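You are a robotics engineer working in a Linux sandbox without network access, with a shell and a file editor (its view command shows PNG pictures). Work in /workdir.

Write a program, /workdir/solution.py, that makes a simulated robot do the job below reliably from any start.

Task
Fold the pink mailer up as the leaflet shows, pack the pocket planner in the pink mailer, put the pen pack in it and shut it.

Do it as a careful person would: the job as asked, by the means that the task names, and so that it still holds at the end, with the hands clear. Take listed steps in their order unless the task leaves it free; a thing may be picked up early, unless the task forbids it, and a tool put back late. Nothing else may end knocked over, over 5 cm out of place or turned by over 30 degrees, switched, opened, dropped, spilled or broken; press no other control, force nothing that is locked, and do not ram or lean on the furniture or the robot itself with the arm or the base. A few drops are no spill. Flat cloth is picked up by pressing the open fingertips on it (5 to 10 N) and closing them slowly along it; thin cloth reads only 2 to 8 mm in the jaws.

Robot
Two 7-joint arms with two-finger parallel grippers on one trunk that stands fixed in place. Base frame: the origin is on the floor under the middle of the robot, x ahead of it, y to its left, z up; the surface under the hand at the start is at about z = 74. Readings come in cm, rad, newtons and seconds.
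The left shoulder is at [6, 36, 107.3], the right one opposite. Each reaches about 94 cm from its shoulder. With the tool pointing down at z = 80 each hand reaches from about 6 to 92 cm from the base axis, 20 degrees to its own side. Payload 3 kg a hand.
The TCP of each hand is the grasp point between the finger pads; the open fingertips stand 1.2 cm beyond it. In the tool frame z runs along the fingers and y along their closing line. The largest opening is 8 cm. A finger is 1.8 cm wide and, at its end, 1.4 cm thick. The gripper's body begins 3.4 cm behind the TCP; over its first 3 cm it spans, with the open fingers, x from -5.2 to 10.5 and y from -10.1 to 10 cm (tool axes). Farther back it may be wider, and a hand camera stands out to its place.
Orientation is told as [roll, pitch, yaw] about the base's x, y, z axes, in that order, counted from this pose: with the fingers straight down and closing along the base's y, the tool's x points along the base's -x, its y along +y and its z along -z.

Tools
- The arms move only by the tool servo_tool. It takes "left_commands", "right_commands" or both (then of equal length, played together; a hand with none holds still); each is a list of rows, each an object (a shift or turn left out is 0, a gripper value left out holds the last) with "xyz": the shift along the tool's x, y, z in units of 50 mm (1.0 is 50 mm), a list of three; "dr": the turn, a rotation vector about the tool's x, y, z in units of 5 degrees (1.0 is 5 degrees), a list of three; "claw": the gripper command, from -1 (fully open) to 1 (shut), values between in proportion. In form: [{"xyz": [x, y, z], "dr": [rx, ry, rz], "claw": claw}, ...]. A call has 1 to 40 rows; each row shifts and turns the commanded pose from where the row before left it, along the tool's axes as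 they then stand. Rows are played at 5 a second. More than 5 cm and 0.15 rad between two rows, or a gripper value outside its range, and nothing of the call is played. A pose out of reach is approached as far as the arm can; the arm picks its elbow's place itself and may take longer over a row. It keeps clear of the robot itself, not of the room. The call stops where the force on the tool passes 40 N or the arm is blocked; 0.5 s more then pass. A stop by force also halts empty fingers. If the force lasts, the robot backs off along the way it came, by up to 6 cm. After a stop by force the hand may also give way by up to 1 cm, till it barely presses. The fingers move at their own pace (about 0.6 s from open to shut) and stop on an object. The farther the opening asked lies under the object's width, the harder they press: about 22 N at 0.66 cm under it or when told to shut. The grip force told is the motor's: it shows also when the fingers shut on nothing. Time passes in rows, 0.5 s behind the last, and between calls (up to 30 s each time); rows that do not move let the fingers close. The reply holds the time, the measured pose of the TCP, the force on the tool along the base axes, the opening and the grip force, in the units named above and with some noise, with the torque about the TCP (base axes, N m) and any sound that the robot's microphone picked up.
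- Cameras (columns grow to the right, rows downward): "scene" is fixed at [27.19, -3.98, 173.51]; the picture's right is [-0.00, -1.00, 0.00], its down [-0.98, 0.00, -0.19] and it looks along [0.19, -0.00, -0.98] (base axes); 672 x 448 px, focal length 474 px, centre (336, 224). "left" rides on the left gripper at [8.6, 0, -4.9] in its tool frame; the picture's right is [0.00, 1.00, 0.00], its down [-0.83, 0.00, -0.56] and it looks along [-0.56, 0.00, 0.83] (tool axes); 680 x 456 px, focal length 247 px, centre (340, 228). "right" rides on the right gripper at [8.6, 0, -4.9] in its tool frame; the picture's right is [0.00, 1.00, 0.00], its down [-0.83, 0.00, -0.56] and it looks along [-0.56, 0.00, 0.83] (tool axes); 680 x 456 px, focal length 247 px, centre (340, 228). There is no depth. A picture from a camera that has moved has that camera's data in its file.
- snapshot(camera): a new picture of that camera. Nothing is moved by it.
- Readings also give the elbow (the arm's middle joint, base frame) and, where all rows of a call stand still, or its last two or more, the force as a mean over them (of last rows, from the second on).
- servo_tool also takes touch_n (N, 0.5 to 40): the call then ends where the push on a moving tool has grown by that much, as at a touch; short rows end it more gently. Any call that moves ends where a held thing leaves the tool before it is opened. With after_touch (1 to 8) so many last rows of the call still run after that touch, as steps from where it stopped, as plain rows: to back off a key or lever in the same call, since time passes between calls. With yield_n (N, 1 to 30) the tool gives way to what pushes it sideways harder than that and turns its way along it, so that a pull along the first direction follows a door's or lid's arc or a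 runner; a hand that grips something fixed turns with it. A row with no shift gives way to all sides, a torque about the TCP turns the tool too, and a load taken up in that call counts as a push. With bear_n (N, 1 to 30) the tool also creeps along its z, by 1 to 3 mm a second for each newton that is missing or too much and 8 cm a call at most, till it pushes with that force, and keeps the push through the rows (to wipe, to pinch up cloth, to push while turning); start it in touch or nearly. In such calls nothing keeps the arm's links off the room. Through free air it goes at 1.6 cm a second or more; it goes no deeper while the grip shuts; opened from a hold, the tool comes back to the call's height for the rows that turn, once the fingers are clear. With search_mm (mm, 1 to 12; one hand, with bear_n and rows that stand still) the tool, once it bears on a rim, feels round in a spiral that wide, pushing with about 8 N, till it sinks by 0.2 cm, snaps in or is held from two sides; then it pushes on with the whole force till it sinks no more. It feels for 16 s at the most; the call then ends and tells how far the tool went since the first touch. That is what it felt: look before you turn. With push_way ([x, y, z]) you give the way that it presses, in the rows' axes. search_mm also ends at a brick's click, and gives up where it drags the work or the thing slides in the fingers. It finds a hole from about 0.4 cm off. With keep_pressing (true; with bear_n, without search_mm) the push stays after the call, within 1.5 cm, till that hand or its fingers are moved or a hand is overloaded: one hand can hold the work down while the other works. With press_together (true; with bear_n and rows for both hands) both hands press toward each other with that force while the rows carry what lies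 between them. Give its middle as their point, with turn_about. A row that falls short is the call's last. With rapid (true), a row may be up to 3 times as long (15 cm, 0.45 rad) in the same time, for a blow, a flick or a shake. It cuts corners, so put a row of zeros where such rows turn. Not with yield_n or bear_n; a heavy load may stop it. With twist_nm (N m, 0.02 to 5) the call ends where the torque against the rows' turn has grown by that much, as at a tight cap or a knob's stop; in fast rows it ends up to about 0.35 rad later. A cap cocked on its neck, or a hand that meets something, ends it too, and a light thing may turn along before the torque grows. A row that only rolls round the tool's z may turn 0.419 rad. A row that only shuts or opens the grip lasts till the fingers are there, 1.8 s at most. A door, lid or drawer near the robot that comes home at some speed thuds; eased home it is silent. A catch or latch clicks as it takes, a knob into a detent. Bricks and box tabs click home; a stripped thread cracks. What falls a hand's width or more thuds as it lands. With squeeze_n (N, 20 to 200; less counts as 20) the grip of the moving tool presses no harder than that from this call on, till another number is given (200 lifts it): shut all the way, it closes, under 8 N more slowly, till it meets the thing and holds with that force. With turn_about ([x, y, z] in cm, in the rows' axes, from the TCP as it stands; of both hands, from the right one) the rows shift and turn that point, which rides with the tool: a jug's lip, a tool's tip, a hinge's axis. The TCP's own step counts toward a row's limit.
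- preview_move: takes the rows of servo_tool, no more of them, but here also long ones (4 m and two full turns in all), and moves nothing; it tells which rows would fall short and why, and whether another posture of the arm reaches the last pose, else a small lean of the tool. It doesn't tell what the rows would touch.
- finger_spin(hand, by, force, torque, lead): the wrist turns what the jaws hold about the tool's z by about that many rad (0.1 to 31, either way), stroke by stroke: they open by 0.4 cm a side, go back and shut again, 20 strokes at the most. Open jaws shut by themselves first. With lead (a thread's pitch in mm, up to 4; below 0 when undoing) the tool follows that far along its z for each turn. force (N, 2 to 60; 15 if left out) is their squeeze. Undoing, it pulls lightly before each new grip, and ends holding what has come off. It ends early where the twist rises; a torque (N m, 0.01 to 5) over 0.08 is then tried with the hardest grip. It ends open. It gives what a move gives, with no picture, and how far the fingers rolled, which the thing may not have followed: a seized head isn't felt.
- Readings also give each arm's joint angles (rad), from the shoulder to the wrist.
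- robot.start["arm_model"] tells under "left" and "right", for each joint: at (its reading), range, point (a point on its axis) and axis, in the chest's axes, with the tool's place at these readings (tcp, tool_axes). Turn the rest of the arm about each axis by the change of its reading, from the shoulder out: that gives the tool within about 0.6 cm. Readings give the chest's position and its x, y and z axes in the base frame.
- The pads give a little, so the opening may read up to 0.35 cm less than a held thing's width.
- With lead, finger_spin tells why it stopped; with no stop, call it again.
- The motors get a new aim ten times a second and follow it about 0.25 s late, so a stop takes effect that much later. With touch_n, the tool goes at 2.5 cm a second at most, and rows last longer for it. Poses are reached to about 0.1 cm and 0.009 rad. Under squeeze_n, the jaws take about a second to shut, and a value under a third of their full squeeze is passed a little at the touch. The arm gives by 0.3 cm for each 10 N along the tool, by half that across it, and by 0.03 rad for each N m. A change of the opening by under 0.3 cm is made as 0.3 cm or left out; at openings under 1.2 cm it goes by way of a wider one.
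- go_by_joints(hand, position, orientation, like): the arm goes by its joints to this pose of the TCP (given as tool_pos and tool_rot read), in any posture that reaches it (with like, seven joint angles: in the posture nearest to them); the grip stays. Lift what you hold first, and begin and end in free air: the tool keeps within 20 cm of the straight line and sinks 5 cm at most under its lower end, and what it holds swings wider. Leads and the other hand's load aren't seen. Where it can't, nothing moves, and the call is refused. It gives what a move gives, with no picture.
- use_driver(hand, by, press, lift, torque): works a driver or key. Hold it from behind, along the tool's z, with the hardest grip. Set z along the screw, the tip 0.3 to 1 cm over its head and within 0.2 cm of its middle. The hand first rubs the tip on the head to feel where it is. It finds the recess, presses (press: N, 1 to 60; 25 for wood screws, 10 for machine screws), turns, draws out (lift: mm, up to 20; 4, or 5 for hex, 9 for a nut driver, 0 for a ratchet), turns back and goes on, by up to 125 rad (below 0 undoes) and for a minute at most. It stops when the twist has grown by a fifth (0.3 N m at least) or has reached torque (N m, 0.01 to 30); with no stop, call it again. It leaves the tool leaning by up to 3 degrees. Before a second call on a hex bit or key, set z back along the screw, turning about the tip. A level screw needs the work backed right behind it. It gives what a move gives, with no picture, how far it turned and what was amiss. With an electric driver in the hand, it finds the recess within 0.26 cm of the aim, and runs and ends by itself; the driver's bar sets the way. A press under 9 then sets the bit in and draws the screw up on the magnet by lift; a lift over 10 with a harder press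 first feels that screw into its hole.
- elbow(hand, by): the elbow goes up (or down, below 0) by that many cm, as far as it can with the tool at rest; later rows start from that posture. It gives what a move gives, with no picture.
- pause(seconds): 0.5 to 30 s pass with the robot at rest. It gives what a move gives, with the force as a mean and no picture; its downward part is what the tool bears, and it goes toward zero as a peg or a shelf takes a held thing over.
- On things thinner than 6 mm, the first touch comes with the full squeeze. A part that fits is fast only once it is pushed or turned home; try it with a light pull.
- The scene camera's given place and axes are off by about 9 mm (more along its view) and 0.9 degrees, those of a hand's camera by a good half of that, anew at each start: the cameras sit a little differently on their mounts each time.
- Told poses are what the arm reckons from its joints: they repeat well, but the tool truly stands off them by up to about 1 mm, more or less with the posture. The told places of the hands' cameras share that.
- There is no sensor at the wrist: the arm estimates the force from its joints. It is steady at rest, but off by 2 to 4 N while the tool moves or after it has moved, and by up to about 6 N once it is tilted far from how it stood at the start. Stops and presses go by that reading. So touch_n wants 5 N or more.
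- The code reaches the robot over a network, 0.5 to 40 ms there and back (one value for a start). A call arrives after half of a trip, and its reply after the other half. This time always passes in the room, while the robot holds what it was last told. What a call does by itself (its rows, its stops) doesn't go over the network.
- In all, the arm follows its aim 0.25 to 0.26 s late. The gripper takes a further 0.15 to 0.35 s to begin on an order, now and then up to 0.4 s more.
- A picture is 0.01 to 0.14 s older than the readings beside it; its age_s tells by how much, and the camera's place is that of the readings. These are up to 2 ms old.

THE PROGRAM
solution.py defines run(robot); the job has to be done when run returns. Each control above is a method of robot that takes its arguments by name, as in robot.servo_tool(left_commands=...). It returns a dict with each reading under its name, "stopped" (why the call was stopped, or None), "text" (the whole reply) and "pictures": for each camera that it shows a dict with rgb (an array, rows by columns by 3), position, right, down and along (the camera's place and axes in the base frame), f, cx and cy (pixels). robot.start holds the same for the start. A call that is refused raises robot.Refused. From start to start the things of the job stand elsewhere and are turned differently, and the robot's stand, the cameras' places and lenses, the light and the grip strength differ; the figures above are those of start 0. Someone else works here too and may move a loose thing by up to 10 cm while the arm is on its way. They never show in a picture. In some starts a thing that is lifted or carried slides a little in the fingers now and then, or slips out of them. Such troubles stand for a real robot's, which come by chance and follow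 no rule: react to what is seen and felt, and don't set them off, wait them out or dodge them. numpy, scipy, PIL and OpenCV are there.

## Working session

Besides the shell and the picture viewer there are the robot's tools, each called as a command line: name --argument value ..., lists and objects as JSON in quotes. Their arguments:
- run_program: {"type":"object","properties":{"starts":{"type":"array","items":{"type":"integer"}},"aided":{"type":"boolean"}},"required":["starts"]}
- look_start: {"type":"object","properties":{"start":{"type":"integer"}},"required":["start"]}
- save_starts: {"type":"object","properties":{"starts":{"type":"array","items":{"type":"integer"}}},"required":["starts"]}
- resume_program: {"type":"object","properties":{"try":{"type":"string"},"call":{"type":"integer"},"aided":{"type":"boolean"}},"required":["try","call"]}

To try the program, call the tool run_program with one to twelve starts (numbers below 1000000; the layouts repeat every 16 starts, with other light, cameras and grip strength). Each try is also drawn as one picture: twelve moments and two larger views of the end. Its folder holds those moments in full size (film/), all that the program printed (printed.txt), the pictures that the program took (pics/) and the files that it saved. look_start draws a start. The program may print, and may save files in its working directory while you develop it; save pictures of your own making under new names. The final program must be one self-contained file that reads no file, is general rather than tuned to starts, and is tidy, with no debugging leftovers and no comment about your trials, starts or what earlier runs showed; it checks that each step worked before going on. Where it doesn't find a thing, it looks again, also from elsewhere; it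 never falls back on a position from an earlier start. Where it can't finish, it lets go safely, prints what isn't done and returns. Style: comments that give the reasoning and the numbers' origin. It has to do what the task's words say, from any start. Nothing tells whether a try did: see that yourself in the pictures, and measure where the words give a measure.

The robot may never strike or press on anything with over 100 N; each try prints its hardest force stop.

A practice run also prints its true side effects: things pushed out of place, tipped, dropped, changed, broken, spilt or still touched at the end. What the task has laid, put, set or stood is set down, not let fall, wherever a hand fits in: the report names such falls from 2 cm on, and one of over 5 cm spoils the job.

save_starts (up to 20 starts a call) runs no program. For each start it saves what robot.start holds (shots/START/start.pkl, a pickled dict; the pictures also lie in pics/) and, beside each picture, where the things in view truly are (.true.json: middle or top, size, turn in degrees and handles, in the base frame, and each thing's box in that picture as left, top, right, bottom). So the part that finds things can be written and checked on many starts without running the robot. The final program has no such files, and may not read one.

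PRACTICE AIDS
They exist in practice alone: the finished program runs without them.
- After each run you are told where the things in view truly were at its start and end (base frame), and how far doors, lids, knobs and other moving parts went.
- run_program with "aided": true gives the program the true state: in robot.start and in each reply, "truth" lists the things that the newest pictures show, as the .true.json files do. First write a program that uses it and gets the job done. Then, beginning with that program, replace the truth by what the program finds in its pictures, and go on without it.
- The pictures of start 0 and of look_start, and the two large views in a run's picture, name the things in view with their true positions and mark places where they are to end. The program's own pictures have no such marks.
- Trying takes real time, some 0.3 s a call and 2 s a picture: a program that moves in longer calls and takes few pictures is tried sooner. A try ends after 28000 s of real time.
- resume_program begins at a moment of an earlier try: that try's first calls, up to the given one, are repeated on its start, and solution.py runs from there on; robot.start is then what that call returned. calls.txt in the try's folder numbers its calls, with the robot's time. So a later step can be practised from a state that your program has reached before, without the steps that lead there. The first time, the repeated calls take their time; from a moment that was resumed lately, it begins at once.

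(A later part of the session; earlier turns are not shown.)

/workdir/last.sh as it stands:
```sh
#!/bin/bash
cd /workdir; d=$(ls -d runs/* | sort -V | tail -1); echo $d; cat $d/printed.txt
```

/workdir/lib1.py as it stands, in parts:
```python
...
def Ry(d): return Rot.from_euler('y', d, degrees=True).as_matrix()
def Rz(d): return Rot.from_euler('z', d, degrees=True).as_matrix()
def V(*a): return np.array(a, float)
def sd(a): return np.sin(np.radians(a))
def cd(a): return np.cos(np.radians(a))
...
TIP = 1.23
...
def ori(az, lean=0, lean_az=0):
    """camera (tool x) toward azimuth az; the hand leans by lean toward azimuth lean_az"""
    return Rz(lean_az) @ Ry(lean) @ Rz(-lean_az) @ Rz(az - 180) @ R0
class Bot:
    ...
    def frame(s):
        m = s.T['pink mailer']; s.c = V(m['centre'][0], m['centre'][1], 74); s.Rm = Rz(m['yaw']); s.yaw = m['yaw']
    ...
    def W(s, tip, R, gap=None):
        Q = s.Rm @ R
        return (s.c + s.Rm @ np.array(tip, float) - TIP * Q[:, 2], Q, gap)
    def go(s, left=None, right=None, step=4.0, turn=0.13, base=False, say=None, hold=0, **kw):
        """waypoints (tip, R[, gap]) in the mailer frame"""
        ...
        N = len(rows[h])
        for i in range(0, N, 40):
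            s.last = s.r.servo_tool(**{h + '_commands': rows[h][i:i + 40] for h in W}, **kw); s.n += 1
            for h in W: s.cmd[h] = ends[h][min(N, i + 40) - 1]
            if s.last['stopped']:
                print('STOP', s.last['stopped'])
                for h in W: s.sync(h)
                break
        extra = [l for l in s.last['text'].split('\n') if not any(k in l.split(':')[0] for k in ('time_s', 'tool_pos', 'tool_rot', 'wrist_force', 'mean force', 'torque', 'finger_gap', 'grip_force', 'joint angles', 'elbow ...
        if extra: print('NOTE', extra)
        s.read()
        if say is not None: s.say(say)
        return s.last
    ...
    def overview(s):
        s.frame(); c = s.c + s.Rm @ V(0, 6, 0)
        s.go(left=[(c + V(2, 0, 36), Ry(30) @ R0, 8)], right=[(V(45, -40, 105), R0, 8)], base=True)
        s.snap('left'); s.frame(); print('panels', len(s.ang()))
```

run_program --starts '[1]' --aided true

```text
start 1: the program ran to its end; ended at 49 s after 38 calls; force stops 1, the hardest at 40 N; side effects: order box back is still touched; picture: runs/009_start1/film.png
truly, at the start (base frame, cm): pink mailer middle [54.0, 7.7, 74.1], turned 6.0 degrees; pocket planner middle [54.4, -24.8, 75.2], turned -108.0 degrees; pink mailer inside top [54.0, 8.1, 74.3], turned 6.0 degrees; pen pack middle [63.6, -28.1, 75.2], turned -113.0 degrees; pink mailer back wall middle [53.1, 16.1, 74.1], turned to -0.0 degrees (shut 90.0, open 0.0); pink mailer lid middle [52.2, 24.2, 74.1], turned to -0.0 degrees (shut 90.0, open 0.0); pink mailer left back ear middle [42.3, 14.7, 74.1], turned to 0.0 degrees (shut 90.0, open 0.0); pink mailer right back ear middle [63.9, 17.1, 74.1], turned to 0.0 degrees (shut 90.0, open 0.0); pink mailer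 left lid wing middle [42.4, 23.2, 74.1], turned to 0.0 degrees (shut 90.0, open 0.0); pink mailer right lid wing middle [62.0, 25.3, 74.1], turned to 0.0 degrees (shut 90.0, open 0.0); pink mailer left outer wall middle [42.3, 6.4, 74.1], turned to -0.0 degrees (shut 90.0, open 0.0); pink mailer tuck flap middle [51.3, 32.0, 74.1], turned to -0.0 degrees (shut 90.0, open 0.0); pink mailer right outer wall middle [65.8, 9.1, 74.1], turned to -0.0 degrees (shut 90.0, open 0.0); pink mailer left wall top middle [39.0, 6.1, 74.1], turned to 0.0 degrees (shut 90.0, open 0.0); pink mailer front wall middle [54.9, -0.5, 74.1], turned to 0.0 degrees (shut 90.0, open 0.0); pink mailer right wall top middle [69.0, 9.4, 74.1], turned to 0.0 degrees (shut 90.0, open 0.0)
truly, at the end (base frame, cm): pink mailer middle [54.0, 8.2, 74.2], turned 7.0 degrees; pocket planner middle [54.4, -24.8, 75.2], turned -108.0 degrees; pink mailer inside top [54.0, 8.6, 74.3], turned 7.0 degrees; pen pack middle [63.6, -28.1, 75.2], turned -113.0 degrees; pink mailer back wall middle [53.1, 16.5, 74.1], turned to 0.1 degrees (shut 90.0, open 0.0); pink mailer front wall middle [55.0, 0.0, 74.2], turned to 0.1 degrees (shut 90.0, open 0.0); pink mailer lid middle [52.1, 24.7, 74.2], turned to 0.0 degrees (shut 90.0, open 0.0); pink mailer right front ear middle [65.8, 1.3, 74.2], turned to -0.0 degrees (shut 90.0, open 0.0); pink mailer right back ear middle [63.9, 17.7, 74.2], turned to 0.0 degrees (shut 90.0, open 0.0); pink mailer left back ear middle [42.3, 15.1, 74.2], turned to 0.1 degrees (shut 90.0, open 0.0); pink mailer right outer wall middle [65.8, 9.6, 74.2], turned to 0.1 degrees (shut 90.0, open 0.0); pink mailer right lid wing middle [61.9, 25.9, 74.2], turned to -0.0 degrees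 (shut 90.0, open 0.0); pink mailer left lid wing middle [42.3, 23.5, 74.2], turned to 0.0 degrees (shut 90.0, open 0.0); pink mailer left front ear middle [44.2, -1.2, 74.2], turned to -0.0 degrees (shut 90.0, open 0.0); pink mailer left outer wall middle [42.3, 6.8, 74.2], turned to 0.2 degrees (shut 90.0, open 0.0); pink mailer right wall top middle [69.0, 10.0, 74.2], turned to -0.0 degrees (shut 90.0, open 0.0)
truly, parts that move: pink mailer back wall turns from 90 (shut) to 0 (open) degrees: -0 at the start, -0 to 2.6 on the way, 0.1 at the end; pink mailer lid turns from 90 (shut) to 0 (open) degrees: -0 at the start, -0 to 0.2 on the way, 0 at the end; pink mailer left back ear turns from 90 (shut) to 0 (open) degrees: 0 at the start, 0 to 0.1 on the way, 0.1 at the end; pink mailer right back ear turns from 90 (shut) to 0 (open) degrees: 0 at the start, 0 to 0 on the way, 0 at the end; pink mailer left lid wing turns from 90 (shut) to 0 (open) degrees: 0 at the start, 0 to 0 on the way, 0 at the end; pink mailer right lid wing turns from 90 (shut) to 0 (open) degrees: 0 at the start, 0 to 0 on the way, -0 at the end; pink mailer left outer wall turns from 90 (shut) to 0 (open) degrees: -0 at the start, -0 to 0.5 on the way, 0.2 at the end; pink mailer tuck flap turns from 90 (shut) to 0 (open) degrees: -0 at the start, -0 to -0 on the way, -0 at the end
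.1  4.1  0.71] F[-4.6  2.2 22.2] g6.0 R[  3.07 -12.01   1.47] F[  0.1 -10.1  -0.7] g0.0 M[0.1 0.1 0.4] 7 t3 F=6 B=3
STOP stopped in row 2 (left hand): the force on the tool passed its limit at 40 N (the readings are from after the stop); the commanded pose is now the measured one
NOTE ['stops so far: 1, the hardest at 40 N', 'stopped in row 2 (left hand): the force on the tool passed its limit at 40 N (the readings are from after the stop); the commanded pose is now the measured one']
free #22 L[0.12 4.12 0.73] F[0.7 0.6 2.9] g6.0 R[  3.01 -12.06   1.5 ] F[-1.5  0.7 -0.3] g0.0 M[0.1 0.1 0.1] 7 t0 
NOTE ['stops so far: 1, the hardest at 40 N']
NOTE ['stops so far: 1, the hardest at 40 N']
outer
NOTE ['stops so far: 1, the hardest at 40 N']
NOTE ['stops so far: 1, the hardest at 40 N']
NOTE ['stops so far: 1, the hardest at 40 N']
in #27 L[0.11 8.16 0.72] F[1.2 1.6 1.7] g6.0 R[  3.09 -12.39   0.03] F[-2.6 -8.   6.2] g0.0 M[0.1 0.2 0.1] 7 t0 
NOTE ['stops so far: 1, the hardest at 40 N']
lift 2 #28 L[0.12 8.16 0.72] F[1.6 1.1 1.6] g6.0 R[  2.95 -12.19   0.06] F[-1.1 -2.1  1.5] g0.0 M[0.  0.4 0.2] 6 t0 
NOTE ['stops so far: 1, the hardest at 40 N']
lift 4 #29 L[0.13 8.16 0.72] F[2.  1.1 1.8] g6.0 R[  3.04 -12.13   0.26] F[ 0.  -0.9  0. ] g0.0 M[0.1 0.5 0.2] 7 t1 B=1
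NOTE ['stops so far: 1, the hardest at 40 N']
lift 6 #30 L[0.13 8.15 0.72] F[1.7 1.1 2.2] g6.0 R[  2.99 -12.15   0.4 ] F[-0.  -0.4 -0.3] g0.0 M[0.1 0.5 0.3] 7 t1 B=1
NOTE ['stops so far: 1, the hardest at 40 N']
free #31 L[0.13 8.15 0.72] F[1.7 0.1 2.2] g6.0 R[  3.03 -13.2    1.27] F[-1.   0.5  0.1] g0.0 M[0.1 0.5 0.1] 7 t0 
pad
NOTE ['stops so far: 1, the hardest at 40 N']
NOTE ['stops so far: 1, the hardest at 40 N']
NOTE ['stops so far: 1, the hardest at 40 N']
in #34 L[0.12 8.16 0.72] F[1.8 0.8 1.1] g6.0 R[ 3.07 -6.84  0.24] F[-3.2 -3.9  5.8] g8.0 M[0.1 0.5 0.1] 7 t0 
NOTE ['stops so far: 1, the hardest at 40 N']
lift 2 #35 L[0.12 8.16 0.72] F[1.5 1.  1.6] g6.0 R[ 3.   -6.78  0.23] F[-1.2 -0.9  1.6] g8.0 M[0.1 0.5 0.2] 7 t0 
NOTE ['stops so far: 1, the hardest at 40 N']
lift 4 #36 L[0.13 8.15 0.72] F[1.4 1.3 1.5] g6.0 R[ 2.96 -6.76  0.43] F[-1.   0.  -0.3] g8.0 M[0.1 0.5 0.2] 7 t0 
NOTE ['stops so far: 1, the hardest at 40 N']
lift 6 #37 L[0.13 8.15 0.72] F[1.3 1.1 2.2] g6.0 R[ 2.99 -6.78  0.68] F[-1.1  0.  -1.3] g8.0 M[0.1 0.5 0.2] 7 t0 
NOTE ['stops so far: 1, the hardest at 40 N']
free #38 L[0.13 8.15 0.72] F[1.7 0.4 1.9] g6.0 R[ 2.99 -7.86  1.43] F[-1.3  0.7 -1.1] g8.0 M[0.1 0.5 0.2] 7 t0
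```

```bash
cd /workdir; ./last.sh | head -14
```

```text
runs/009_start1
panels 11
side, lean out 3
in #8 L[0.04 4.02 0.69] F[-5.4  0.7 22. ] g6.0 R[  3.03 -12.14   0.07] F[-1.  -9.2  4.6] g0.0 M[0.1 0.1 0.1] 6 t0 
lift 2 #9 L[0.04 4.02 0.69] F[-5.4  0.9 21.8] g6.0 R[  3.03 -12.15   0.09] F[ 0.4 -8.3  0.6] g0.0 M[0.1 0.1 0.2] 6 t0 
lift 4 #10 L[0.05 4.02 0.69] F[-5.3  0.9 21.8] g6.0 R[  3.06 -12.14   0.3 ] F[ 1.4 -8.4  0.7] g0.0 M[0.1 0.1 0.2] 6 t0 F=2
lift 6 #11 L[0.05 4.04 0.69] F[-5.4  0.4 21.9] g6.0 R[  2.97 -11.69   0.57] F[-0.3  0.4  0. ] g0.0 M[0.1 0.1 0.1] 6 t0 F=1
free #12 L[0.06 4.03 0.69] F[-5.2  0.7 21.8] g6.0 R[  2.97 -12.79   1.43] F[-0.4  0.9 -0.6] g0.0 M[0.1 0.1 0.1] 6 t0 F=1
side, lean in 10
in #15 L[0.06 4.04 0.68] F[-4.5  1.2 21.5] g6.0 R[  3.   -12.16   0.2 ] F[ -2.  -10.    3.9] g0.0 M[0.1 0.1 0.2] 6 t0 F=1
lift 2 #16 L[0.06 4.04 0.68] F[-4.7  1.1 21.7] g6.0 R[  3.   -12.15   0.22] F[-0.5 -9.  -0.3] g0.0 M[0.1 0.1 0.2] 6 t0 F=1
lift 4 #17 L[0.06 4.05 0.68] F[-4.9  1.3 22.1] g6.0 R[  3.   -12.14   0.38] F[ 0.2 -8.6 -0.9] g0.0 M[0.1 0.1 0.2] 6 t0 F=3
lift 6 #18 L[0.06 4.06 0.68] F[-4.8  1.4 21.9] g6.0 R[  3.03 -12.12   0.53] F[ 0.1 -8.5 -1.4] g0.0 M[0.1 0.1 0.2] 6 t0 F=4
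lift 9 #19 L[0.06 4.06 0.68] F[-4.8  1.5 21.8] g6.0 R[  3.03 -12.09   0.8 ] F[ 0.1 -8.6 -1.3] g0.0 M[0.1 0.1 0.2] 6 t1 F=5 B=1
```

```bash
cd /workdir; sed -i "s/'chest', 'joints allow'))\]/'chest', 'joints allow', 'stops so far', 'stopped in'))]/" lib1.py; cat > e5.py <<'E'
def run(robot):
    b = Bot(robot); b.overview()
    L = ori(90, 27, 90)
    b.go(left=[((0, -.5, 10), L, 6)], right=[((3, -14, 15), ori(-90), 0)])
    b.go(left=[((0, -.5, 1.5), L, 6)])
    b.go(left=[((0, -.5, -0.1), L)], step=.5)
    R = ori(-90, 10, 90); off = V(0, -.9, .16); gap = 0; x = 3
    def arc(a, rr=5.45, z0=-.08): return (V(x, -5.4 - rr * cd(a), z0 + rr * sd(a)) + off, R, gap)
    b.go(right=[(arc(0, 6.4)[0] + V(0, 0, 3), R, gap)], hold=3)
    b.go(right=[(arc(0, 6.4)[0] + V(0, 0, .5), R, gap), arc(0, 6.4)], step=.4)
    b.go(right=[arc(0)], step=.2, say='in')
    for a in (4, 8, 14, 20, 30):
        b.go(right=[arc(a)], step=.3, say='lift %d' % a)
    b.go(right=[arc(30, 7.6)], hold=2, say='free')
    b.go(right=[arc(30, 7.6)], hold=20, say='free')
E
cat lib1.py e5.py > solution.py
```

```text
(no output)
```

run_program --starts '[1]' --aided true

```text
start 1: the program ran to its end; ended at 26 s after 15 calls; force stops 0; side effects: order box is still touched; picture: runs/010_start1/film.png
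truly, at the start (base frame, cm): pink mailer middle [54.0, 7.7, 74.1], turned 6.0 degrees; pocket planner middle [54.4, -24.8, 75.2], turned -108.0 degrees; pink mailer inside top [54.0, 8.1, 74.3], turned 6.0 degrees; pen pack middle [63.6, -28.1, 75.2], turned -113.0 degrees; pink mailer back wall middle [53.1, 16.1, 74.1], turned to -0.0 degrees (shut 90.0, open 0.0); pink mailer lid middle [52.2, 24.2, 74.1], turned to -0.0 degrees (shut 90.0, open 0.0); pink mailer left back ear middle [42.3, 14.7, 74.1], turned to 0.0 degrees (shut 90.0, open 0.0); pink mailer right back ear middle [63.9, 17.1, 74.1], turned to 0.0 degrees (shut 90.0, open 0.0); pink mailer left lid wing middle [42.4, 23.2, 74.1], turned to 0.0 degrees (shut 90.0, open 0.0); pink mailer right lid wing middle [62.0, 25.3, 74.1], turned to 0.0 degrees (shut 90.0, open 0.0); pink mailer left outer wall middle [42.3, 6.4, 74.1], turned to -0.0 degrees (shut 90.0, open 0.0); pink mailer tuck flap middle [51.3, 32.0, 74.1], turned to -0.0 degrees (shut 90.0, open 0.0); pink mailer right outer wall middle [65.8, 9.1, 74.1], turned to -0.0 degrees (shut 90.0, open 0.0); pink mailer left wall top middle [39.0, 6.1, 74.1], turned to 0.0 degrees (shut 90.0, open 0.0); pink mailer front wall middle [54.9, -0.5, 74.1], turned to 0.0 degrees (shut 90.0, open 0.0); pink mailer right wall top middle [69.0, 9.4, 74.1], turned to 0.0 degrees (shut 90.0, open 0.0)
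truly, at the end (base frame, cm): pink mailer middle [54.1, 7.8, 74.1], turned 6.0 degrees; pocket planner middle [54.4, -24.8, 75.2], turned -108.0 degrees; pink mailer inside top [54.0, 8.2, 74.3], turned 6.0 degrees; pen pack middle [63.6, -28.1, 75.2], turned -113.0 degrees; pink mailer front wall middle [55.0, -0.5, 74.1], turned to 0.0 degrees (shut 90.0, open 0.0); pink mailer back wall middle [53.1, 16.1, 74.1], turned to 0.0 degrees (shut 90.0, open 0.0); pink mailer right front ear middle [65.8, 0.8, 74.2], turned to 0.0 degrees (shut 90.0, open 0.0); pink mailer left outer wall middle [42.3, 6.5, 74.1], turned to 0.0 degrees (shut 90.0, open 0.0); pink mailer right outer wall middle [65.8, 9.1, 74.1], turned to 0.0 degrees (shut 90.0, open 0.0); pink mailer left back ear middle [42.4, 14.7, 74.2], turned to 0.0 degrees (shut 90.0, open 0.0); pink mailer left front ear middle [44.2, -1.6, 74.2], turned to 0.0 degrees (shut 90.0, open 0.0); pink mailer right back ear middle [63.9, 17.2, 74.2], turned to 0.0 degrees (shut 90.0, open 0.0); pink mailer left wall top middle [39.1, 6.1, 74.2], turned to -0.0 degrees (shut 90.0, open 0.0); pink mailer right wall top middle [69.1, 9.5, 74.2], turned to -0.0 degrees (shut 90.0, open 0.0); pink mailer lid middle [52.2, 24.2, 74.2], turned to -0.0 degrees (shut 90.0, open 0.0); pink mailer left inner wall middle [35.9, 5.7, 74.2], turned to -0.0 degrees (shut 90.0, open 0.0)
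truly, parts that move: pink mailer back wall turns from 90 (shut) to 0 (open) degrees: -0 at the start, -0 to -0 on the way, 0 at the end; pink mailer lid turns from 90 (shut) to 0 (open) degrees: -0 at the start, -0 to -0 on the way, -0 at the end; pink mailer left back ear turns from 90 (shut) to 0 (open) degrees: 0 at the start, 0 to 0 on the way, 0 at the end; pink mailer right back ear turns from 90 (shut) to 0 (open) degrees: 0 at the start, 0 to 0 on the way, 0 at the end; pink mailer left lid wing turns from 90 (shut) to 0 (open) degrees: 0 at the start, 0 to 0 on the way, 0 at the end; pink mailer right lid wing turns from 90 (shut) to 0 (open) degrees: 0 at the start, 0 to 0 on the way, 0 at the end; pink mailer left outer wall turns from 90 (shut) to 0 (open) degrees: -0 at the start, -0 to -0 on the way, 0 at the end; pink mailer tuck flap turns from 90 (shut) to 0 (open) degrees: -0 at the start, -0 to -0 on the way, -0 at the end
panels 11
in #8 L[-0.05 -0.56  0.74] F[-3.9  3.8 19.3] g6.0 R[  3.03 -12.21   0.19] F[-0.9 -7.7  4.6] g0.0 M[0.1 0.1 0.1] 6 t0 
lift 4 #9 L[-0.04 -0.55  0.74] F[-4.3  4.1 20.2] g6.0 R[  3.04 -12.17   0.42] F[-0.3 -7.4  0.5] g0.0 M[0.1 0.1 0.1] 6 t0 F=2
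lift 8 #10 L[-0.04 -0.55  0.74] F[-3.8  3.9 19.4] g6.0 R[  3.04 -12.13   0.8 ] F[ 1.4 -8.7  0. ] g0.0 M[0.1 0.1 0.1] 6 t0 F=6
lift 14 #11 L[-0.02 -0.53  0.74] F[-3.4  4.2 18.7] g6.0 R[  3.04 -12.03   1.27] F[ 0.2 -7.  -0.1] g0.0 M[0.1 0.1 0.1] 6 t0 F=10
lift 20 #12 L[-0.02 -0.53  0.74] F[-3.6  4.  19.1] g6.0 R[  2.99 -11.48   2.02] F[-1.1  1.3 -0.4] g0.0 M[0.1 0.1 0.1] 6 t0 
lift 30 #13 L[-0.02 -0.53  0.75] F[-3.6  4.4 19.5] g6.0 R[  2.95 -11.04   2.91] F[-0.6  0.4  0.4] g0.0 M[0.1 0.1 0.1] 6 t0 
free #14 L[-0.02 -0.53  0.75] F[-3.5  3.4 19.1] g6.0 R[  2.99 -12.91   3.95] F[-1.1 -0.2 -0.1] g0.0 M[0.1 0.1 0.1] 6 t0 
free #15 L[-0.01 -0.53  0.75] F[-3.2  3.4 19.1] g6.0 R[  3.   -12.91   3.95] F[-1.2 -0.3 -0.2] g0.0 M[0.1 0.1 0.1] 6 t0
```

```bash
cd /workdir; cat >> lib1.py <<'E'
def at(p, R, pt, gap=None):
    """waypoint that puts the tool point pt (from the tip centre) at p"""
    return (np.array(p, float) - R @ np.array(pt, float), R, gap)
E
cat > e5.py <<'E'
def run(robot):
    b = Bot(robot); b.overview()
    L = ori(90, 27, 90)
    b.go(left=[((0, -.5, 10), L, 6)], right=[((3, -14, 15), ori(-90), 7)])
    b.go(left=[((0, -.5, 1.5), L, 6)])
    b.go(left=[((0, -.5, -0.1), L)], step=.5)
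    g = 7
    A = V(-.9, -g / 2 - .7, 0); B = V(-.9, g / 2 + .7, 0)   # A at +x
    def P(x, a, r): return V(x, -5.4 - r * cd(a), r * sd(a))
    def Q(lean, roll, yaw): return Rz(yaw) @ Ry(-roll) @ ori(-90, lean, 90)
    R = Q(8, 0, 3); z0 = V(0, 0, -.06)
    b.go(right=[at(P(4.2, 0, 6.6) + V(0, 0, 3), R, A, g)], hold=3)
    b.go(right=[at(P(4.2, 0, 6.6) + V(0, 0, .5), R, A), at(P(4.2, 0, 6.6) + z0, R, A)], step=.4)
    r = 5.6
    b.go(right=[at(P(4.2, 0, r) + z0, R, A)], step=.2, say='in')
    b.go(right=[at(P(4.2, 4, r) + z0, Q(8, 2.2, 3), A), at(P(4.2, 8, r) + z0, Q(8, 4.4, 3), A)], step=.2, say='roll')
    b.go(right=[at(P(4.2, 8, r) + z0, Q(8, 4.4, -1), A)], turn=.02, say='both')
    pb = b.Rm.T @ (b.cmd['right'][0] + b.cmd['right'][1] @ (B + V(0, 0, TIP)) - b.c); print(pb)
    b.go(right=[at(pb, Q(8, 4.4, -5), B)], turn=.02, say='B')
    for a in (14, 20, 30, 40):
        b.go(right=[at(P(-4.2, a, 5.55) - V(0, 0, .7), Q(0, 4.4, -5), B)], step=.3, turn=.04, say='lift %d' % a)
    b.go(right=[at(P(-4.2, 40, 8) - V(0, 0, 2), Q(0, 4.4, -5), B)], step=.3, hold=2, say='free')
    b.go(right=[at(P(-4.2, 40, 8) - V(0, 0, 2), Q(0, 4.4, -5), B)], hold=20, say='free')
E
cat lib1.py e5.py > solution.py
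```

```text
(no output)
```

run_program --starts '[1]' --aided true

```text
start 1: the program ran to its end; ended at 31 s after 17 calls; force stops 0; side effects: order box is still touched; picture: runs/011_start1/film.png
truly, at the start (base frame, cm): pink mailer middle [54.0, 7.7, 74.1], turned 6.0 degrees; pocket planner middle [54.4, -24.8, 75.2], turned -108.0 degrees; pink mailer inside top [54.0, 8.1, 74.3], turned 6.0 degrees; pen pack middle [63.6, -28.1, 75.2], turned -113.0 degrees; pink mailer back wall middle [53.1, 16.1, 74.1], turned to -0.0 degrees (shut 90.0, open 0.0); pink mailer lid middle [52.2, 24.2, 74.1], turned to -0.0 degrees (shut 90.0, open 0.0); pink mailer left back ear middle [42.3, 14.7, 74.1], turned to 0.0 degrees (shut 90.0, open 0.0); pink mailer right back ear middle [63.9, 17.1, 74.1], turned to 0.0 degrees (shut 90.0, open 0.0); pink mailer left lid wing middle [42.4, 23.2, 74.1], turned to 0.0 degrees (shut 90.0, open 0.0); pink mailer right lid wing middle [62.0, 25.3, 74.1], turned to 0.0 degrees (shut 90.0, open 0.0); pink mailer left outer wall middle [42.3, 6.4, 74.1], turned to -0.0 degrees (shut 90.0, open 0.0); pink mailer tuck flap middle [51.3, 32.0, 74.1], turned to -0.0 degrees (shut 90.0, open 0.0); pink mailer right outer wall middle [65.8, 9.1, 74.1], turned to -0.0 degrees (shut 90.0, open 0.0); pink mailer left wall top middle [39.0, 6.1, 74.1], turned to 0.0 degrees (shut 90.0, open 0.0); pink mailer front wall middle [54.9, -0.5, 74.1], turned to 0.0 degrees (shut 90.0, open 0.0); pink mailer right wall top middle [69.0, 9.4, 74.1], turned to 0.0 degrees (shut 90.0, open 0.0)
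truly, at the end (base frame, cm): pink mailer middle [54.1, 7.8, 74.1], turned 6.0 degrees; pocket planner middle [54.4, -24.8, 75.2], turned -108.0 degrees; pink mailer inside top [54.0, 8.2, 74.3], turned 6.0 degrees; pen pack middle [63.6, -28.1, 75.2], turned -113.0 degrees; pink mailer front wall middle [55.0, -0.4, 74.7], turned to 11.0 degrees (shut 90.0, open 0.0); pink mailer back wall middle [53.2, 16.1, 74.1], turned to 0.0 degrees (shut 90.0, open 0.0); pink mailer left outer wall middle [42.3, 6.5, 74.1], turned to 0.0 degrees (shut 90.0, open 0.0); pink mailer right outer wall middle [65.8, 9.0, 74.1], turned to 0.0 degrees (shut 90.0, open 0.0); pink mailer left front ear middle [44.2, -1.5, 74.7], turned to 0.0 degrees (shut 90.0, open 0.0); pink mailer right front ear middle [65.8, 0.8, 74.7], turned to 0.0 degrees (shut 90.0, open 0.0); pink mailer left back ear middle [42.4, 14.8, 74.2], turned to 0.0 degrees (shut 90.0, open 0.0); pink mailer right back ear middle [64.0, 17.1, 74.2], turned to 0.0 degrees (shut 90.0, open 0.0); pink mailer left wall top middle [39.1, 6.1, 74.2], turned to -0.0 degrees (shut 90.0, open 0.0); pink mailer right wall top middle [69.1, 9.4, 74.2], turned to -0.0 degrees (shut 90.0, open 0.0); pink mailer lid middle [52.3, 24.2, 74.2], turned to -0.0 degrees (shut 90.0, open 0.0); pink mailer left inner wall middle [35.9, 5.8, 74.2], turned to -0.0 degrees (shut 90.0, open 0.0)
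truly, parts that move: pink mailer back wall turns from 90 (shut) to 0 (open) degrees: -0 at the start, -0 to -0 on the way, 0 at the end; pink mailer lid turns from 90 (shut) to 0 (open) degrees: -0 at the start, -0 to -0 on the way, -0 at the end; pink mailer left back ear turns from 90 (shut) to 0 (open) degrees: 0 at the start, 0 to 0 on the way, 0 at the end; pink mailer right back ear turns from 90 (shut) to 0 (open) degrees: 0 at the start, 0 to 0 on the way, 0 at the end; pink mailer left lid wing turns from 90 (shut) to 0 (open) degrees: 0 at the start, 0 to 0 on the way, 0 at the end; pink mailer right lid wing turns from 90 (shut) to 0 (open) degrees: 0 at the start, 0 to 0 on the way, 0 at the end; pink mailer left outer wall turns from 90 (shut) to 0 (open) degrees: -0 at the start, -0 to -0 on the way, 0 at the end; pink mailer tuck flap turns from 90 (shut) to 0 (open) degrees: -0 at the start, -0 to -0 on the way, -0 at the end
panels 11
in #8 L[-0.06 -0.56  0.74] F[-4.   3.1 19. ] g6.0 R[  0.08 -12.32   0.16] F[-1.7 -4.8  2.2] g7.0 M[0.  0.  0.1] 6 t0 
roll #9 L[-0.05 -0.56  0.75] F[-4.   3.3 18.8] g6.0 R[  0.07 -12.31   0.5 ] F[-0.9 -3.9 -0.4] g7.0 M[0.  0.  0.1] 6 t0 F=6
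both #10 L[-0.05 -0.56  0.74] F[-4.1  3.  19.4] g6.0 R[  0.04 -12.2    0.52] F[-0.6 -4.8 -0.1] g7.0 M[ 0.1 -0.   0.1] 6 t0 F=5
[ -4.17 -10.8    0.07]
B #11 L[-0.05 -0.56  0.75] F[-3.8  3.4 19. ] g6.0 R[ -0.01 -12.44   0.52] F[-1.2 -5.7  0.7] g7.0 M[ 0.1 -0.   0.1] 6 t0 F=5
lift 14 #12 L[-0.04 -0.55  0.74] F[-4.2  4.1 19.6] g6.0 R[ -0.06 -12.33   0.94] F[ 0.2 -2.3 -2.5] g7.0 M[0.1 0.1 0.1] 6 t0 F=8
lift 20 #13 L[-0.04 -0.55  0.75] F[-4.1  3.7 19.5] g6.0 R[ -0.04 -12.21   1.53] F[ 1.  -5.  -3.6] g7.0 M[0.1 0.1 0.1] 6 t0 F=14
lift 30 #14 L[-0.04 -0.55  0.74] F[-4.   3.3 19.3] g6.0 R[ -0.09 -11.96   2.29] F[ 0.3 -6.8 -2.4] g7.0 M[0.1 0.1 0.1] 6 t0 F=22
lift 40 #15 L[-0.04 -0.53  0.74] F[-3.6  3.7 19.1] g6.0 R[ -0.08 -11.45   3.19] F[-1.  -7.9 -0.4] g7.0 M[0.1 0.1 0.1] 6 t0 F=32
free #16 L[-0.03 -0.53  0.74] F[-3.5  3.6 19.2] g6.0 R[ -0.01 -12.93   3.56] F[-0.8  0.6 -1.3] g7.0 M[0.1 0.1 0.1] 6 t0 F=11
free #17 L[-0.02 -0.53  0.74] F[-3.4  3.4 19.1] g6.0 R[ -0.01 -12.93   3.56] F[-0.8  0.7 -1.3] g7.0 M[0.1 0.1 0.1] 6 t0 F=11
```

```bash
cd /workdir; cat > e6.py <<'E'
def run(robot):
    b = Bot(robot); b.frame()
    L = ori(90, 27, 90)
    b.go(left=[((0, -.5, 2, ), L), ((0, 2.5, 2), L), ((0, 2.5, 1), L)], right=[((4, -13, 3), ori(-90), 0)], hold=3)
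    b.go(left=[((0, 2.5, 0.2), L)], right=[((4, -13, .3), ori(-90), 0)], step=.5, say='x')
    C = V(-.9, 0, 0)
    def P(a, r): return V(4, -5.4 - r * cd(a) - .15 * sd(a), .15 + r * sd(a) - .15 * cd(a))
    def R(a): return ori(-90, np.clip((a - 30) * .6, 0, 25), -90)
    b.go(right=[at(P(11, 5.6) - V(0, 0, .9), R(0), C)], step=.3, say='in')
    for a in (20, 30, 45):
        b.go(right=[at(P(a, 5.6) - V(0, 0, .9), R(0), C)], step=.3, say='lift %d' % a)
    cur = 45
    for top in (60, 90, 110, 130):
        b.go(right=[at(P(a, 4.5), R(a), C) for a in range(cur, top + 1, 5)], hold=2, say='to %d' % top)
        cur = top - 45
        b.go(right=[at(P(a, 4.5), R(max(a, 0)), C) for a in range(top, cur - 1, -5)], hold=2, say='back')
E
cat lib1.py e6.py > solution.py
```

```text
(no output)
```

resume_program --try "011_start1" --call 17 --aided true

```text
start 1: the program ran to its end; ended at 64 s after 14 calls; force stops 2, the hardest at 40 N; side effects: order box is still touched; picture: runs/012_start1/film.png
truly, at the start (base frame, cm): pink mailer middle [54.0, 7.7, 74.1], turned 6.0 degrees; pocket planner middle [54.4, -24.8, 75.2], turned -108.0 degrees; pink mailer inside top [54.0, 8.1, 74.3], turned 6.0 degrees; pen pack middle [63.6, -28.1, 75.2], turned -113.0 degrees; pink mailer back wall middle [53.1, 16.1, 74.1], turned to -0.0 degrees (shut 90.0, open 0.0); pink mailer lid middle [52.2, 24.2, 74.1], turned to -0.0 degrees (shut 90.0, open 0.0); pink mailer left back ear middle [42.3, 14.7, 74.1], turned to 0.0 degrees (shut 90.0, open 0.0); pink mailer right back ear middle [63.9, 17.1, 74.1], turned to 0.0 degrees (shut 90.0, open 0.0); pink mailer left lid wing middle [42.4, 23.2, 74.1], turned to 0.0 degrees (shut 90.0,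 open 0.0); pink mailer right lid wing middle [62.0, 25.3, 74.1], turned to 0.0 degrees (shut 90.0, open 0.0); pink mailer left outer wall middle [42.3, 6.4, 74.1], turned to -0.0 degrees (shut 90.0, open 0.0); pink mailer tuck flap middle [51.3, 32.0, 74.1], turned to -0.0 degrees (shut 90.0, open 0.0); pink mailer right outer wall middle [65.8, 9.1, 74.1], turned to -0.0 degrees (shut 90.0, open 0.0); pink mailer left wall top middle [39.0, 6.1, 74.1], turned to 0.0 degrees (shut 90.0, open 0.0); pink mailer front wall middle [54.9, -0.5, 74.1], turned to 0.0 degrees (shut 90.0, open 0.0); pink mailer right wall top middle [69.0, 9.4, 74.1], turned to 0.0 degrees (shut 90.0, open 0.0)
truly, at the end (base frame, cm): pink mailer middle [53.8, 10.7, 74.1], turned 12.0 degrees; pocket planner middle [54.4, -24.8, 75.2], turned -108.0 degrees; pink mailer inside top [53.7, 11.1, 74.3], turned 12.0 degrees; pen pack middle [63.6, -28.1, 75.2], turned -113.0 degrees; pink mailer front wall middle [55.3, 3.1, 75.8], turned to 35.3 degrees (shut 90.0, open 0.0); pink mailer back wall middle [52.1, 18.9, 74.1], turned to -0.0 degrees (shut 90.0, open 0.0); pink mailer right front ear middle [66.0, 5.3, 75.8], turned to 0.0 degrees (shut 90.0, open 0.0); pink mailer right outer wall middle [65.3, 13.1, 74.2], turned to 0.0 degrees (shut 90.0, open 0.0); pink mailer left outer wall middle [42.2, 8.3, 74.2], turned to 0.0 degrees (shut 90.0, open 0.0); pink mailer right back ear middle [62.8, 20.9, 74.2], turned to 0.2 degrees (shut 90.0, open 0.0); pink mailer left front ear middle [44.7, 1.0, 75.8], turned to 0.0 degrees (shut 90.0, open 0.0); pink mailer left back ear middle [41.5, 16.6, 74.2], turned to 0.1 degrees (shut 90.0, open 0.0); pink mailer right wall top middle [68.6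, 13.7, 74.2], turned to -0.0 degrees (shut 90.0, open 0.0); pink mailer left wall top middle [39.0, 7.7, 74.2], turned to -0.0 degrees (shut 90.0, open 0.0); pink mailer lid middle [50.5, 26.9, 74.2], turned to 0.0 degrees (shut 90.0, open 0.0); pink mailer right inner wall middle [71.7, 14.4, 74.2], turned to -0.0 degrees (shut 90.0, open 0.0)
truly, parts that move: pink mailer back wall turns from 90 (shut) to 0 (open) degrees: -0 at the start, -0 to 5.1 on the way, -0 at the end; pink mailer lid turns from 90 (shut) to 0 (open) degrees: -0 at the start, -0 to -0 on the way, 0 at the end; pink mailer left back ear turns from 90 (shut) to 0 (open) degrees: 0 at the start, 0 to 0.1 on the way, 0.1 at the end; pink mailer right back ear turns from 90 (shut) to 0 (open) degrees: 0 at the start, 0 to 0.2 on the way, 0.2 at the end; pink mailer left lid wing turns from 90 (shut) to 0 (open) degrees: 0 at the start, 0 to 0 on the way, 0 at the end; pink mailer right lid wing turns from 90 (shut) to 0 (open) degrees: 0 at the start, 0 to 0 on the way, 0 at the end; pink mailer left outer wall turns from 90 (shut) to 0 (open) degrees: -0 at the start, -0 to 0.5 on the way, 0 at the end; pink mailer tuck flap turns from 90 (shut) to 0 (open) degrees: -0 at the start, -0 to -0 on the way, -0 at the end
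STOP stopped in row 5 (left hand): the force on the tool passed its limit at 40 N (the readings are from after the stop); the commanded pose is now the measured one
x #2 L[-0.    2.47  0.75] F[-3.3  1.8 14.9] g6.0 R[  4.07 -12.97   0.28] F[-1.  -0.2  0.8] g0.0 M[0.  0.  0.1] 6 t0 F=11
in #3 L[-0.    2.47  0.75] F[-3.2  2.2 14.3] g6.0 R[  4.05 -12.1    0.2 ] F[-1.4 -5.7  1. ] g0.0 M[0.  0.  0.1] 6 t0 F=11
lift 20 #4 L[0.01 2.49 0.75] F[-3.2  2.4 14. ] g6.0 R[  4.08 -11.88   0.96] F[-1.1 -4.9 -0.2] g0.0 M[0.  0.  0.1] 6 t0 F=19
lift 30 #5 L[0.01 2.5  0.75] F[-3.1  2.6 13.9] g6.0 R[  4.07 -11.55   1.84] F[ 0.4 -5.2 -1.6] g0.0 M[0.  0.  0.1] 6 t0 F=28
lift 45 #6 L[0.02 2.49 0.76] F[-3.4  3.2 14.6] g6.0 R[  4.1  -10.7    3.04] F[ 1.3 -5.3 -1.4] g0.0 M[0.  0.1 0.2] 7 t0 F=42
to 60 #7 L[0.04 2.51 0.76] F[-3.   3.2 14.1] g6.0 R[ 4.05 -8.74  3.63] F[ 1.5 -3.6 -2.6] g0.0 M[0.  0.1 0.2] 7 t0 F=60
STOP stopped in row 11 (left hand): the force on the tool passed its limit at 40 N (the readings are from after the stop); the commanded pose is now the measured one
back #8 L[0.05 2.53 0.78] F[-1.2 -0.5  0.2] g6.0 R[  4.07 -11.03   1.77] F[-0.6  0.5  0.1] g0.0 M[0.1 0.5 0.1] 7 t0 F=28
to 90 #9 L[0.16 2.75 1.01] F[-1.1  4.1  6. ] g6.0 R[ 4.03 -6.47  4.16] F[ 0.6 -4.8 -2.6] g0.0 M[0.2 1.  0.6] 8 t5 F=65 B=5
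back #10 L[0.16 2.59 0.78] F[0.6 0.9 1.2] g6.0 R[ 4.03 -9.55  3.08] F[-0.1  0.7 -0.7] g0.0 M[0.1 0.9 0.2] 8 t0 F=42
to 110 #11 L[0.13 2.63 0.78] F[-0.5  2.5  1.9] g6.0 R[ 4.15 -4.83  3.97] F[ 0.5 -2.9 -1.1] g0.0 M[0.  3.  0.2] 12 t0 F=68
back #12 L[0.08 2.54 0.77] F[-0.9  0.2  1.9] g6.0 R[ 4.06 -8.18  3.76] F[ 0.4 -0.1  0.2] g0.0 M[0.  2.9 0.1] 12 t0 F=35
to 130 #13 L[0.08 2.54 0.77] F[-1.   0.1  1.9] g6.0 R[ 4.01 -3.45  3.25] F[ 0.3  0.3 -0.5] g0.0 M[0.  2.9 0.1] 12 t0 F=35
back #14 L[0.08 2.55 0.77] F[-1.4 -0.2  1.9] g6.0 R[ 4.04 -6.64  4.2 ] F[ 0.3  1.6 -1.1] g0.0 M[0.  2.9 0.1] 12 t0 F=35
```

```bash
cd /workdir; python3 -c "import mujoco; print(mujoco.__version__)"; cat > e6.py <<'E'
def run(robot):
    b = Bot(robot); b.frame()
    L = ori(90, 27, 90)
    b.cmd['left'] = b.W((0, -.5, -.1), L)[:2]
    g = 6
    C = V(-.9, 0, 0)
    def P(a, r): return V(0, -5.4 - r * cd(a) - .15 * sd(a), .15 + r * sd(a) - .15 * cd(a))
    def R(a): return ori(-90, min(np.interp(a, [20, 50], [0, 40]), 172 - a), -90)
    b.go(right=[((0, -13, 3), ori(-90), g), ((0, -13, .3), ori(-90), g)], step=1)
    b.go(right=[at(P(11, 5.7) - V(0, 0, .9), R(0), C)], step=.3, say='in')
    def E(a):   # edge lies 0.9 up the finger's face
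        return at(P(a, 5.7), R(a), C + V(0, 0, -.9))
    b.go(right=[E(a) for a in range(15, 51, 5)], step=.5, say='50')
    b.go(right=[at(P(a, 4.8), R(a), C) for a in range(55, 91, 5)], step=.5, say='90')
    b.go(right=[at(P(a, 4.8), R(a), C) for a in range(85, 49, -5)], step=.5, say='back')
    L = ori(90, 20, 90)
    b.go(left=[((0, -.5, 2, ), L), ((0, 2.5, 2), L), ((0, 2.5, 1), L), ((0, 2.5, -.2), L)], step=.5, say='hold')
    b.go(right=[at(P(a, 4.8), R(a), C) for a in range(55, 121, 5)], step=.5, say='120')
    b.go(left=[((0, 2.5, 1.5), L), ((0, 8, 5), L)], step=.5, say='let go')
    b.go(right=[at(P(a, 4.8), R(a), C) for a in range(125, 151, 5)], step=.5, say='150')
    b.go(right=[at(P(a, 4.8), R(a), C) for a in range(145, 74, -5)], step=.5, say='back')
    b.go(right=[at(P(74, 4.8), R(74), C)], hold=30, say='wait')
E
cat lib1.py e6.py > solution.py
```

```text
3.10.0
```

resume_program --try "011_start1" --call 17 --aided true

```text
start 1: the program ran to its end; ended at 64 s after 11 calls; force stops 0; side effects: none; picture: runs/013_start1/film.png
truly, at the start (base frame, cm): pink mailer middle [54.0, 7.7, 74.1], turned 6.0 degrees; pocket planner middle [54.4, -24.8, 75.2], turned -108.0 degrees; pink mailer inside top [54.0, 8.1, 74.3], turned 6.0 degrees; pen pack middle [63.6, -28.1, 75.2], turned -113.0 degrees; pink mailer back wall middle [53.1, 16.1, 74.1], turned to -0.0 degrees (shut 90.0, open 0.0); pink mailer lid middle [52.2, 24.2, 74.1], turned to -0.0 degrees (shut 90.0, open 0.0); pink mailer left back ear middle [42.3, 14.7, 74.1], turned to 0.0 degrees (shut 90.0, open 0.0); pink mailer right back ear middle [63.9, 17.1, 74.1], turned to 0.0 degrees (shut 90.0, open 0.0); pink mailer left lid wing middle [42.4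, 23.2, 74.1], turned to 0.0 degrees (shut 90.0, open 0.0); pink mailer right lid wing middle [62.0, 25.3, 74.1], turned to 0.0 degrees (shut 90.0, open 0.0); pink mailer left outer wall middle [42.3, 6.4, 74.1], turned to -0.0 degrees (shut 90.0, open 0.0); pink mailer tuck flap middle [51.3, 32.0, 74.1], turned to -0.0 degrees (shut 90.0, open 0.0); pink mailer right outer wall middle [65.8, 9.1, 74.1], turned to -0.0 degrees (shut 90.0, open 0.0); pink mailer left wall top middle [39.0, 6.1, 74.1], turned to 0.0 degrees (shut 90.0, open 0.0); pink mailer front wall middle [54.9, -0.5, 74.1], turned to 0.0 degrees (shut 90.0, open 0.0); pink mailer right wall top middle [69.0, 9.4, 74.1], turned to 0.0 degrees (shut 90.0, open 0.0)
truly, at the end (base frame, cm): pink mailer middle [53.2, 14.4, 74.2], turned 6.0 degrees; pocket planner middle [54.4, -24.8, 75.2], turned -108.0 degrees; pink mailer inside top [53.1, 14.8, 74.3], turned 6.0 degrees; pen pack middle [63.6, -28.1, 75.2], turned -113.0 degrees; pink mailer front wall middle [53.9, 7.5, 76.6], turned to 56.8 degrees (shut 90.0, open 0.0); pink mailer back wall middle [52.3, 22.7, 74.1], turned to 0.1 degrees (shut 90.0, open 0.0); pink mailer right outer wall middle [64.9, 15.7, 74.2], turned to -0.0 degrees (shut 90.0, open 0.0); pink mailer left outer wall middle [41.4, 13.2, 74.2], turned to -0.0 degrees (shut 90.0, open 0.0); pink mailer right front ear middle [64.7, 8.7, 76.5], turned to 0.0 degrees (shut 90.0, open 0.0); pink mailer left front ear middle [43.1, 6.4, 76.5], turned to 0.0 degrees (shut 90.0, open 0.0); pink mailer right back ear middle [63.1, 23.7, 74.2], turned to 0.1 degrees (shut 90.0, open 0.0); pink mailer left back ear middle [41.5, 21.5, 74.2], turned to 0.0 degrees (shut 90.0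, open 0.0); pink mailer lid middle [51.4, 30.9, 74.2], turned to 0.0 degrees (shut 90.0, open 0.0); pink mailer right wall top middle [68.2, 16.0, 74.2], turned to 0.0 degrees (shut 90.0, open 0.0); pink mailer left wall top middle [38.2, 12.8, 74.2], turned to 0.0 degrees (shut 90.0, open 0.0); pink mailer right lid wing middle [61.2, 32.0, 74.2], turned to 0.1 degrees (shut 90.0, open 0.0)
truly, parts that move: pink mailer back wall turns from 90 (shut) to 0 (open) degrees: -0 at the start, -0 to 0.1 on the way, 0.1 at the end; pink mailer lid turns from 90 (shut) to 0 (open) degrees: -0 at the start, -0 to 0.2 on the way, 0 at the end; pink mailer left back ear turns from 90 (shut) to 0 (open) degrees: 0 at the start, 0 to 0 on the way, 0 at the end; pink mailer right back ear turns from 90 (shut) to 0 (open) degrees: 0 at the start, 0 to 0.1 on the way, 0.1 at the end; pink mailer left lid wing turns from 90 (shut) to 0 (open) degrees: 0 at the start, 0 to 0 on the way, -0 at the end; pink mailer right lid wing turns from 90 (shut) to 0 (open) degrees: 0 at the start, 0 to 0.1 on the way, 0.1 at the end; pink mailer left outer wall turns from 90 (shut) to 0 (open) degrees: -0 at the start, -0 to -0 on the way, -0 at the end; pink mailer tuck flap turns from 90 (shut) to 0 (open) degrees: -0 at the start, -0 to -0 on the way, -0 at the end
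in #2 L[-0.13 -0.62  0.75] F[-3.2  3.4 18.8] g6.0 R[  0.01 -12.16   0.2 ] F[-0.3 -5.1  1.5] g6.0 M[0.  0.  0.1] 6 t0 F=10
50 #3 L[-0.11 -0.57  0.74] F[-4.5  6.2 19.8] g6.0 R[-0.02 -9.3   3.17] F[ 0.1 -2.  -3.6] g6.0 M[0.  0.  0.1] 6 t0 F=50
90 #4 L[-0.1  -0.57  0.75] F[-2.9  4.5 18.6] g6.0 R[ 0.01 -6.37  4.46] F[ 1.5 -3.1 -2.4] g6.0 M[0.  0.  0.1] 6 t0 F=88
back #5 L[-0.1  -0.57  0.74] F[-3.2  4.7 19.5] g6.0 R[-0.02 -9.35  3.21] F[ 0.5 -0.4 -2.7] g6.0 M[0.  0.  0.1] 6 t0 F=50
hold #6 L[-0.13  2.31  0.62] F[-4.7  1.4 19.2] g6.0 R[-0.   -9.3   3.21] F[ 0.6 -0.2 -2.2] g6.0 M[-0.1  0.4  0.1] 6 t0 F=47
120 #7 L[-0.13  2.32  0.62] F[-4.6  1.3 19.6] g6.0 R[-0.   -3.92  3.93] F[ 1.4 -4.3  0. ] g6.0 M[-0.1  0.4  0.1] 6 t0 F=114
let go #8 L[-0.1   7.91  5.04] F[ 0.5  0.3 -1.3] g6.0 R[ 0.   -3.81  3.83] F[ 0.6 -0.6 -1.1] g6.0 M[-0.2  4.9  0.2] 6 t0 F=60
150 #9 L[-0.12  7.9   5.03] F[ 0.8 -0.4 -1.3] g6.0 R[ 0.05 -2.1   2.38] F[ 0.1 -0.1 -1.1] g6.0 M[-0.2  6.7  0.2] 6 t0 F=57
back #10 L[-0.12  7.85  5.02] F[-0.2 -1.3 -1. ] g6.0 R[ 0.01 -7.45  4.2 ] F[ 0.9 -0.2 -0.9] g6.0 M[-0.2  6.7  0.2] 6 t0 F=57
wait #11 L[-0.12  7.86  5.02] F[-0.1 -1.3 -0.9] g6.0 R[ 0.01 -7.58  4.18] F[ 0.5 -0.2 -1.1] g6.0 M[-0.2  6.7  0.2] 6 t0 F=57
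```

```bash
cd /workdir; cat > e6.py <<'E'
def run(robot):
    b = Bot(robot); b.frame()
    L = ori(90, 27, 90)
    b.cmd['left'] = b.W((0, -.5, -.1), L)[:2]
    g = 6
    C = V(-.9, 0, 0)
    def P(a, r): return V(0, -5.4 - r * cd(a) - .15 * sd(a), .15 + r * sd(a) - .15 * cd(a))
    def R(a): return ori(-90, np.interp(a, [20, 50, 130, 160], [0, 40, 40, 22]), -90)
    def A(a):
        lam = np.interp(a, [20, 50, 130, 160], [0, 40, 40, 22])
        w = at(P(a, 4.8), R(a), C)
        return (w[0] + V(0, -sd(a), -cd(a)) * 1.8 * max(0, sd(a + lam - 180)), w[1], None)
    b.go(right=[((0, -13, 3), ori(-90), g), ((0, -13, .3), ori(-90), g)], step=1)
    b.go(right=[at(P(11, 5.7) - V(0, 0, .9), R(0), C)], step=.3)
    def E(a):   # edge lies 0.9 up the finger's face
        return at(P(a, 5.7), R(a), C + V(0, 0, -.9))
    b.go(right=[E(a) for a in range(15, 51, 5)], step=.5)
    b.go(right=[A(a) for a in range(55, 91, 5)], step=.5, say='90')
    b.go(right=[A(a) for a in range(85, 49, -5)] + [at(P(45, 5.5), R(50), C), at(P(35, 5.8), R(50), C)], step=.5, say='back')
    L = ori(90, 25, 90)
    b.go(left=[((0, -.5, 2, ), L), ((0, 3, 2), L), ((0, 3, 1), L), ((0, 3, -.2), L)], step=.5, say='hold')
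    cur = 45
    for top, wait in ((115, 0), (115, 20), (135, 0), (150, 0), (165, 0), (175, 0)):
        b.go(right=[A(a) for a in range(cur, top + 1, 5)], step=.5, say='to %d' % top)
        if wait: robot.pause(seconds=wait)
        cur = int(top * .45) // 5 * 5
        b.go(right=[A(a) for a in range(top, cur - 1, -5)], step=.5, say='back')
    robot.pause(seconds=30); b.go(right=[A(cur)], say='wait')
E
cat lib1.py e6.py > solution.py
```

```text
(no output)
```

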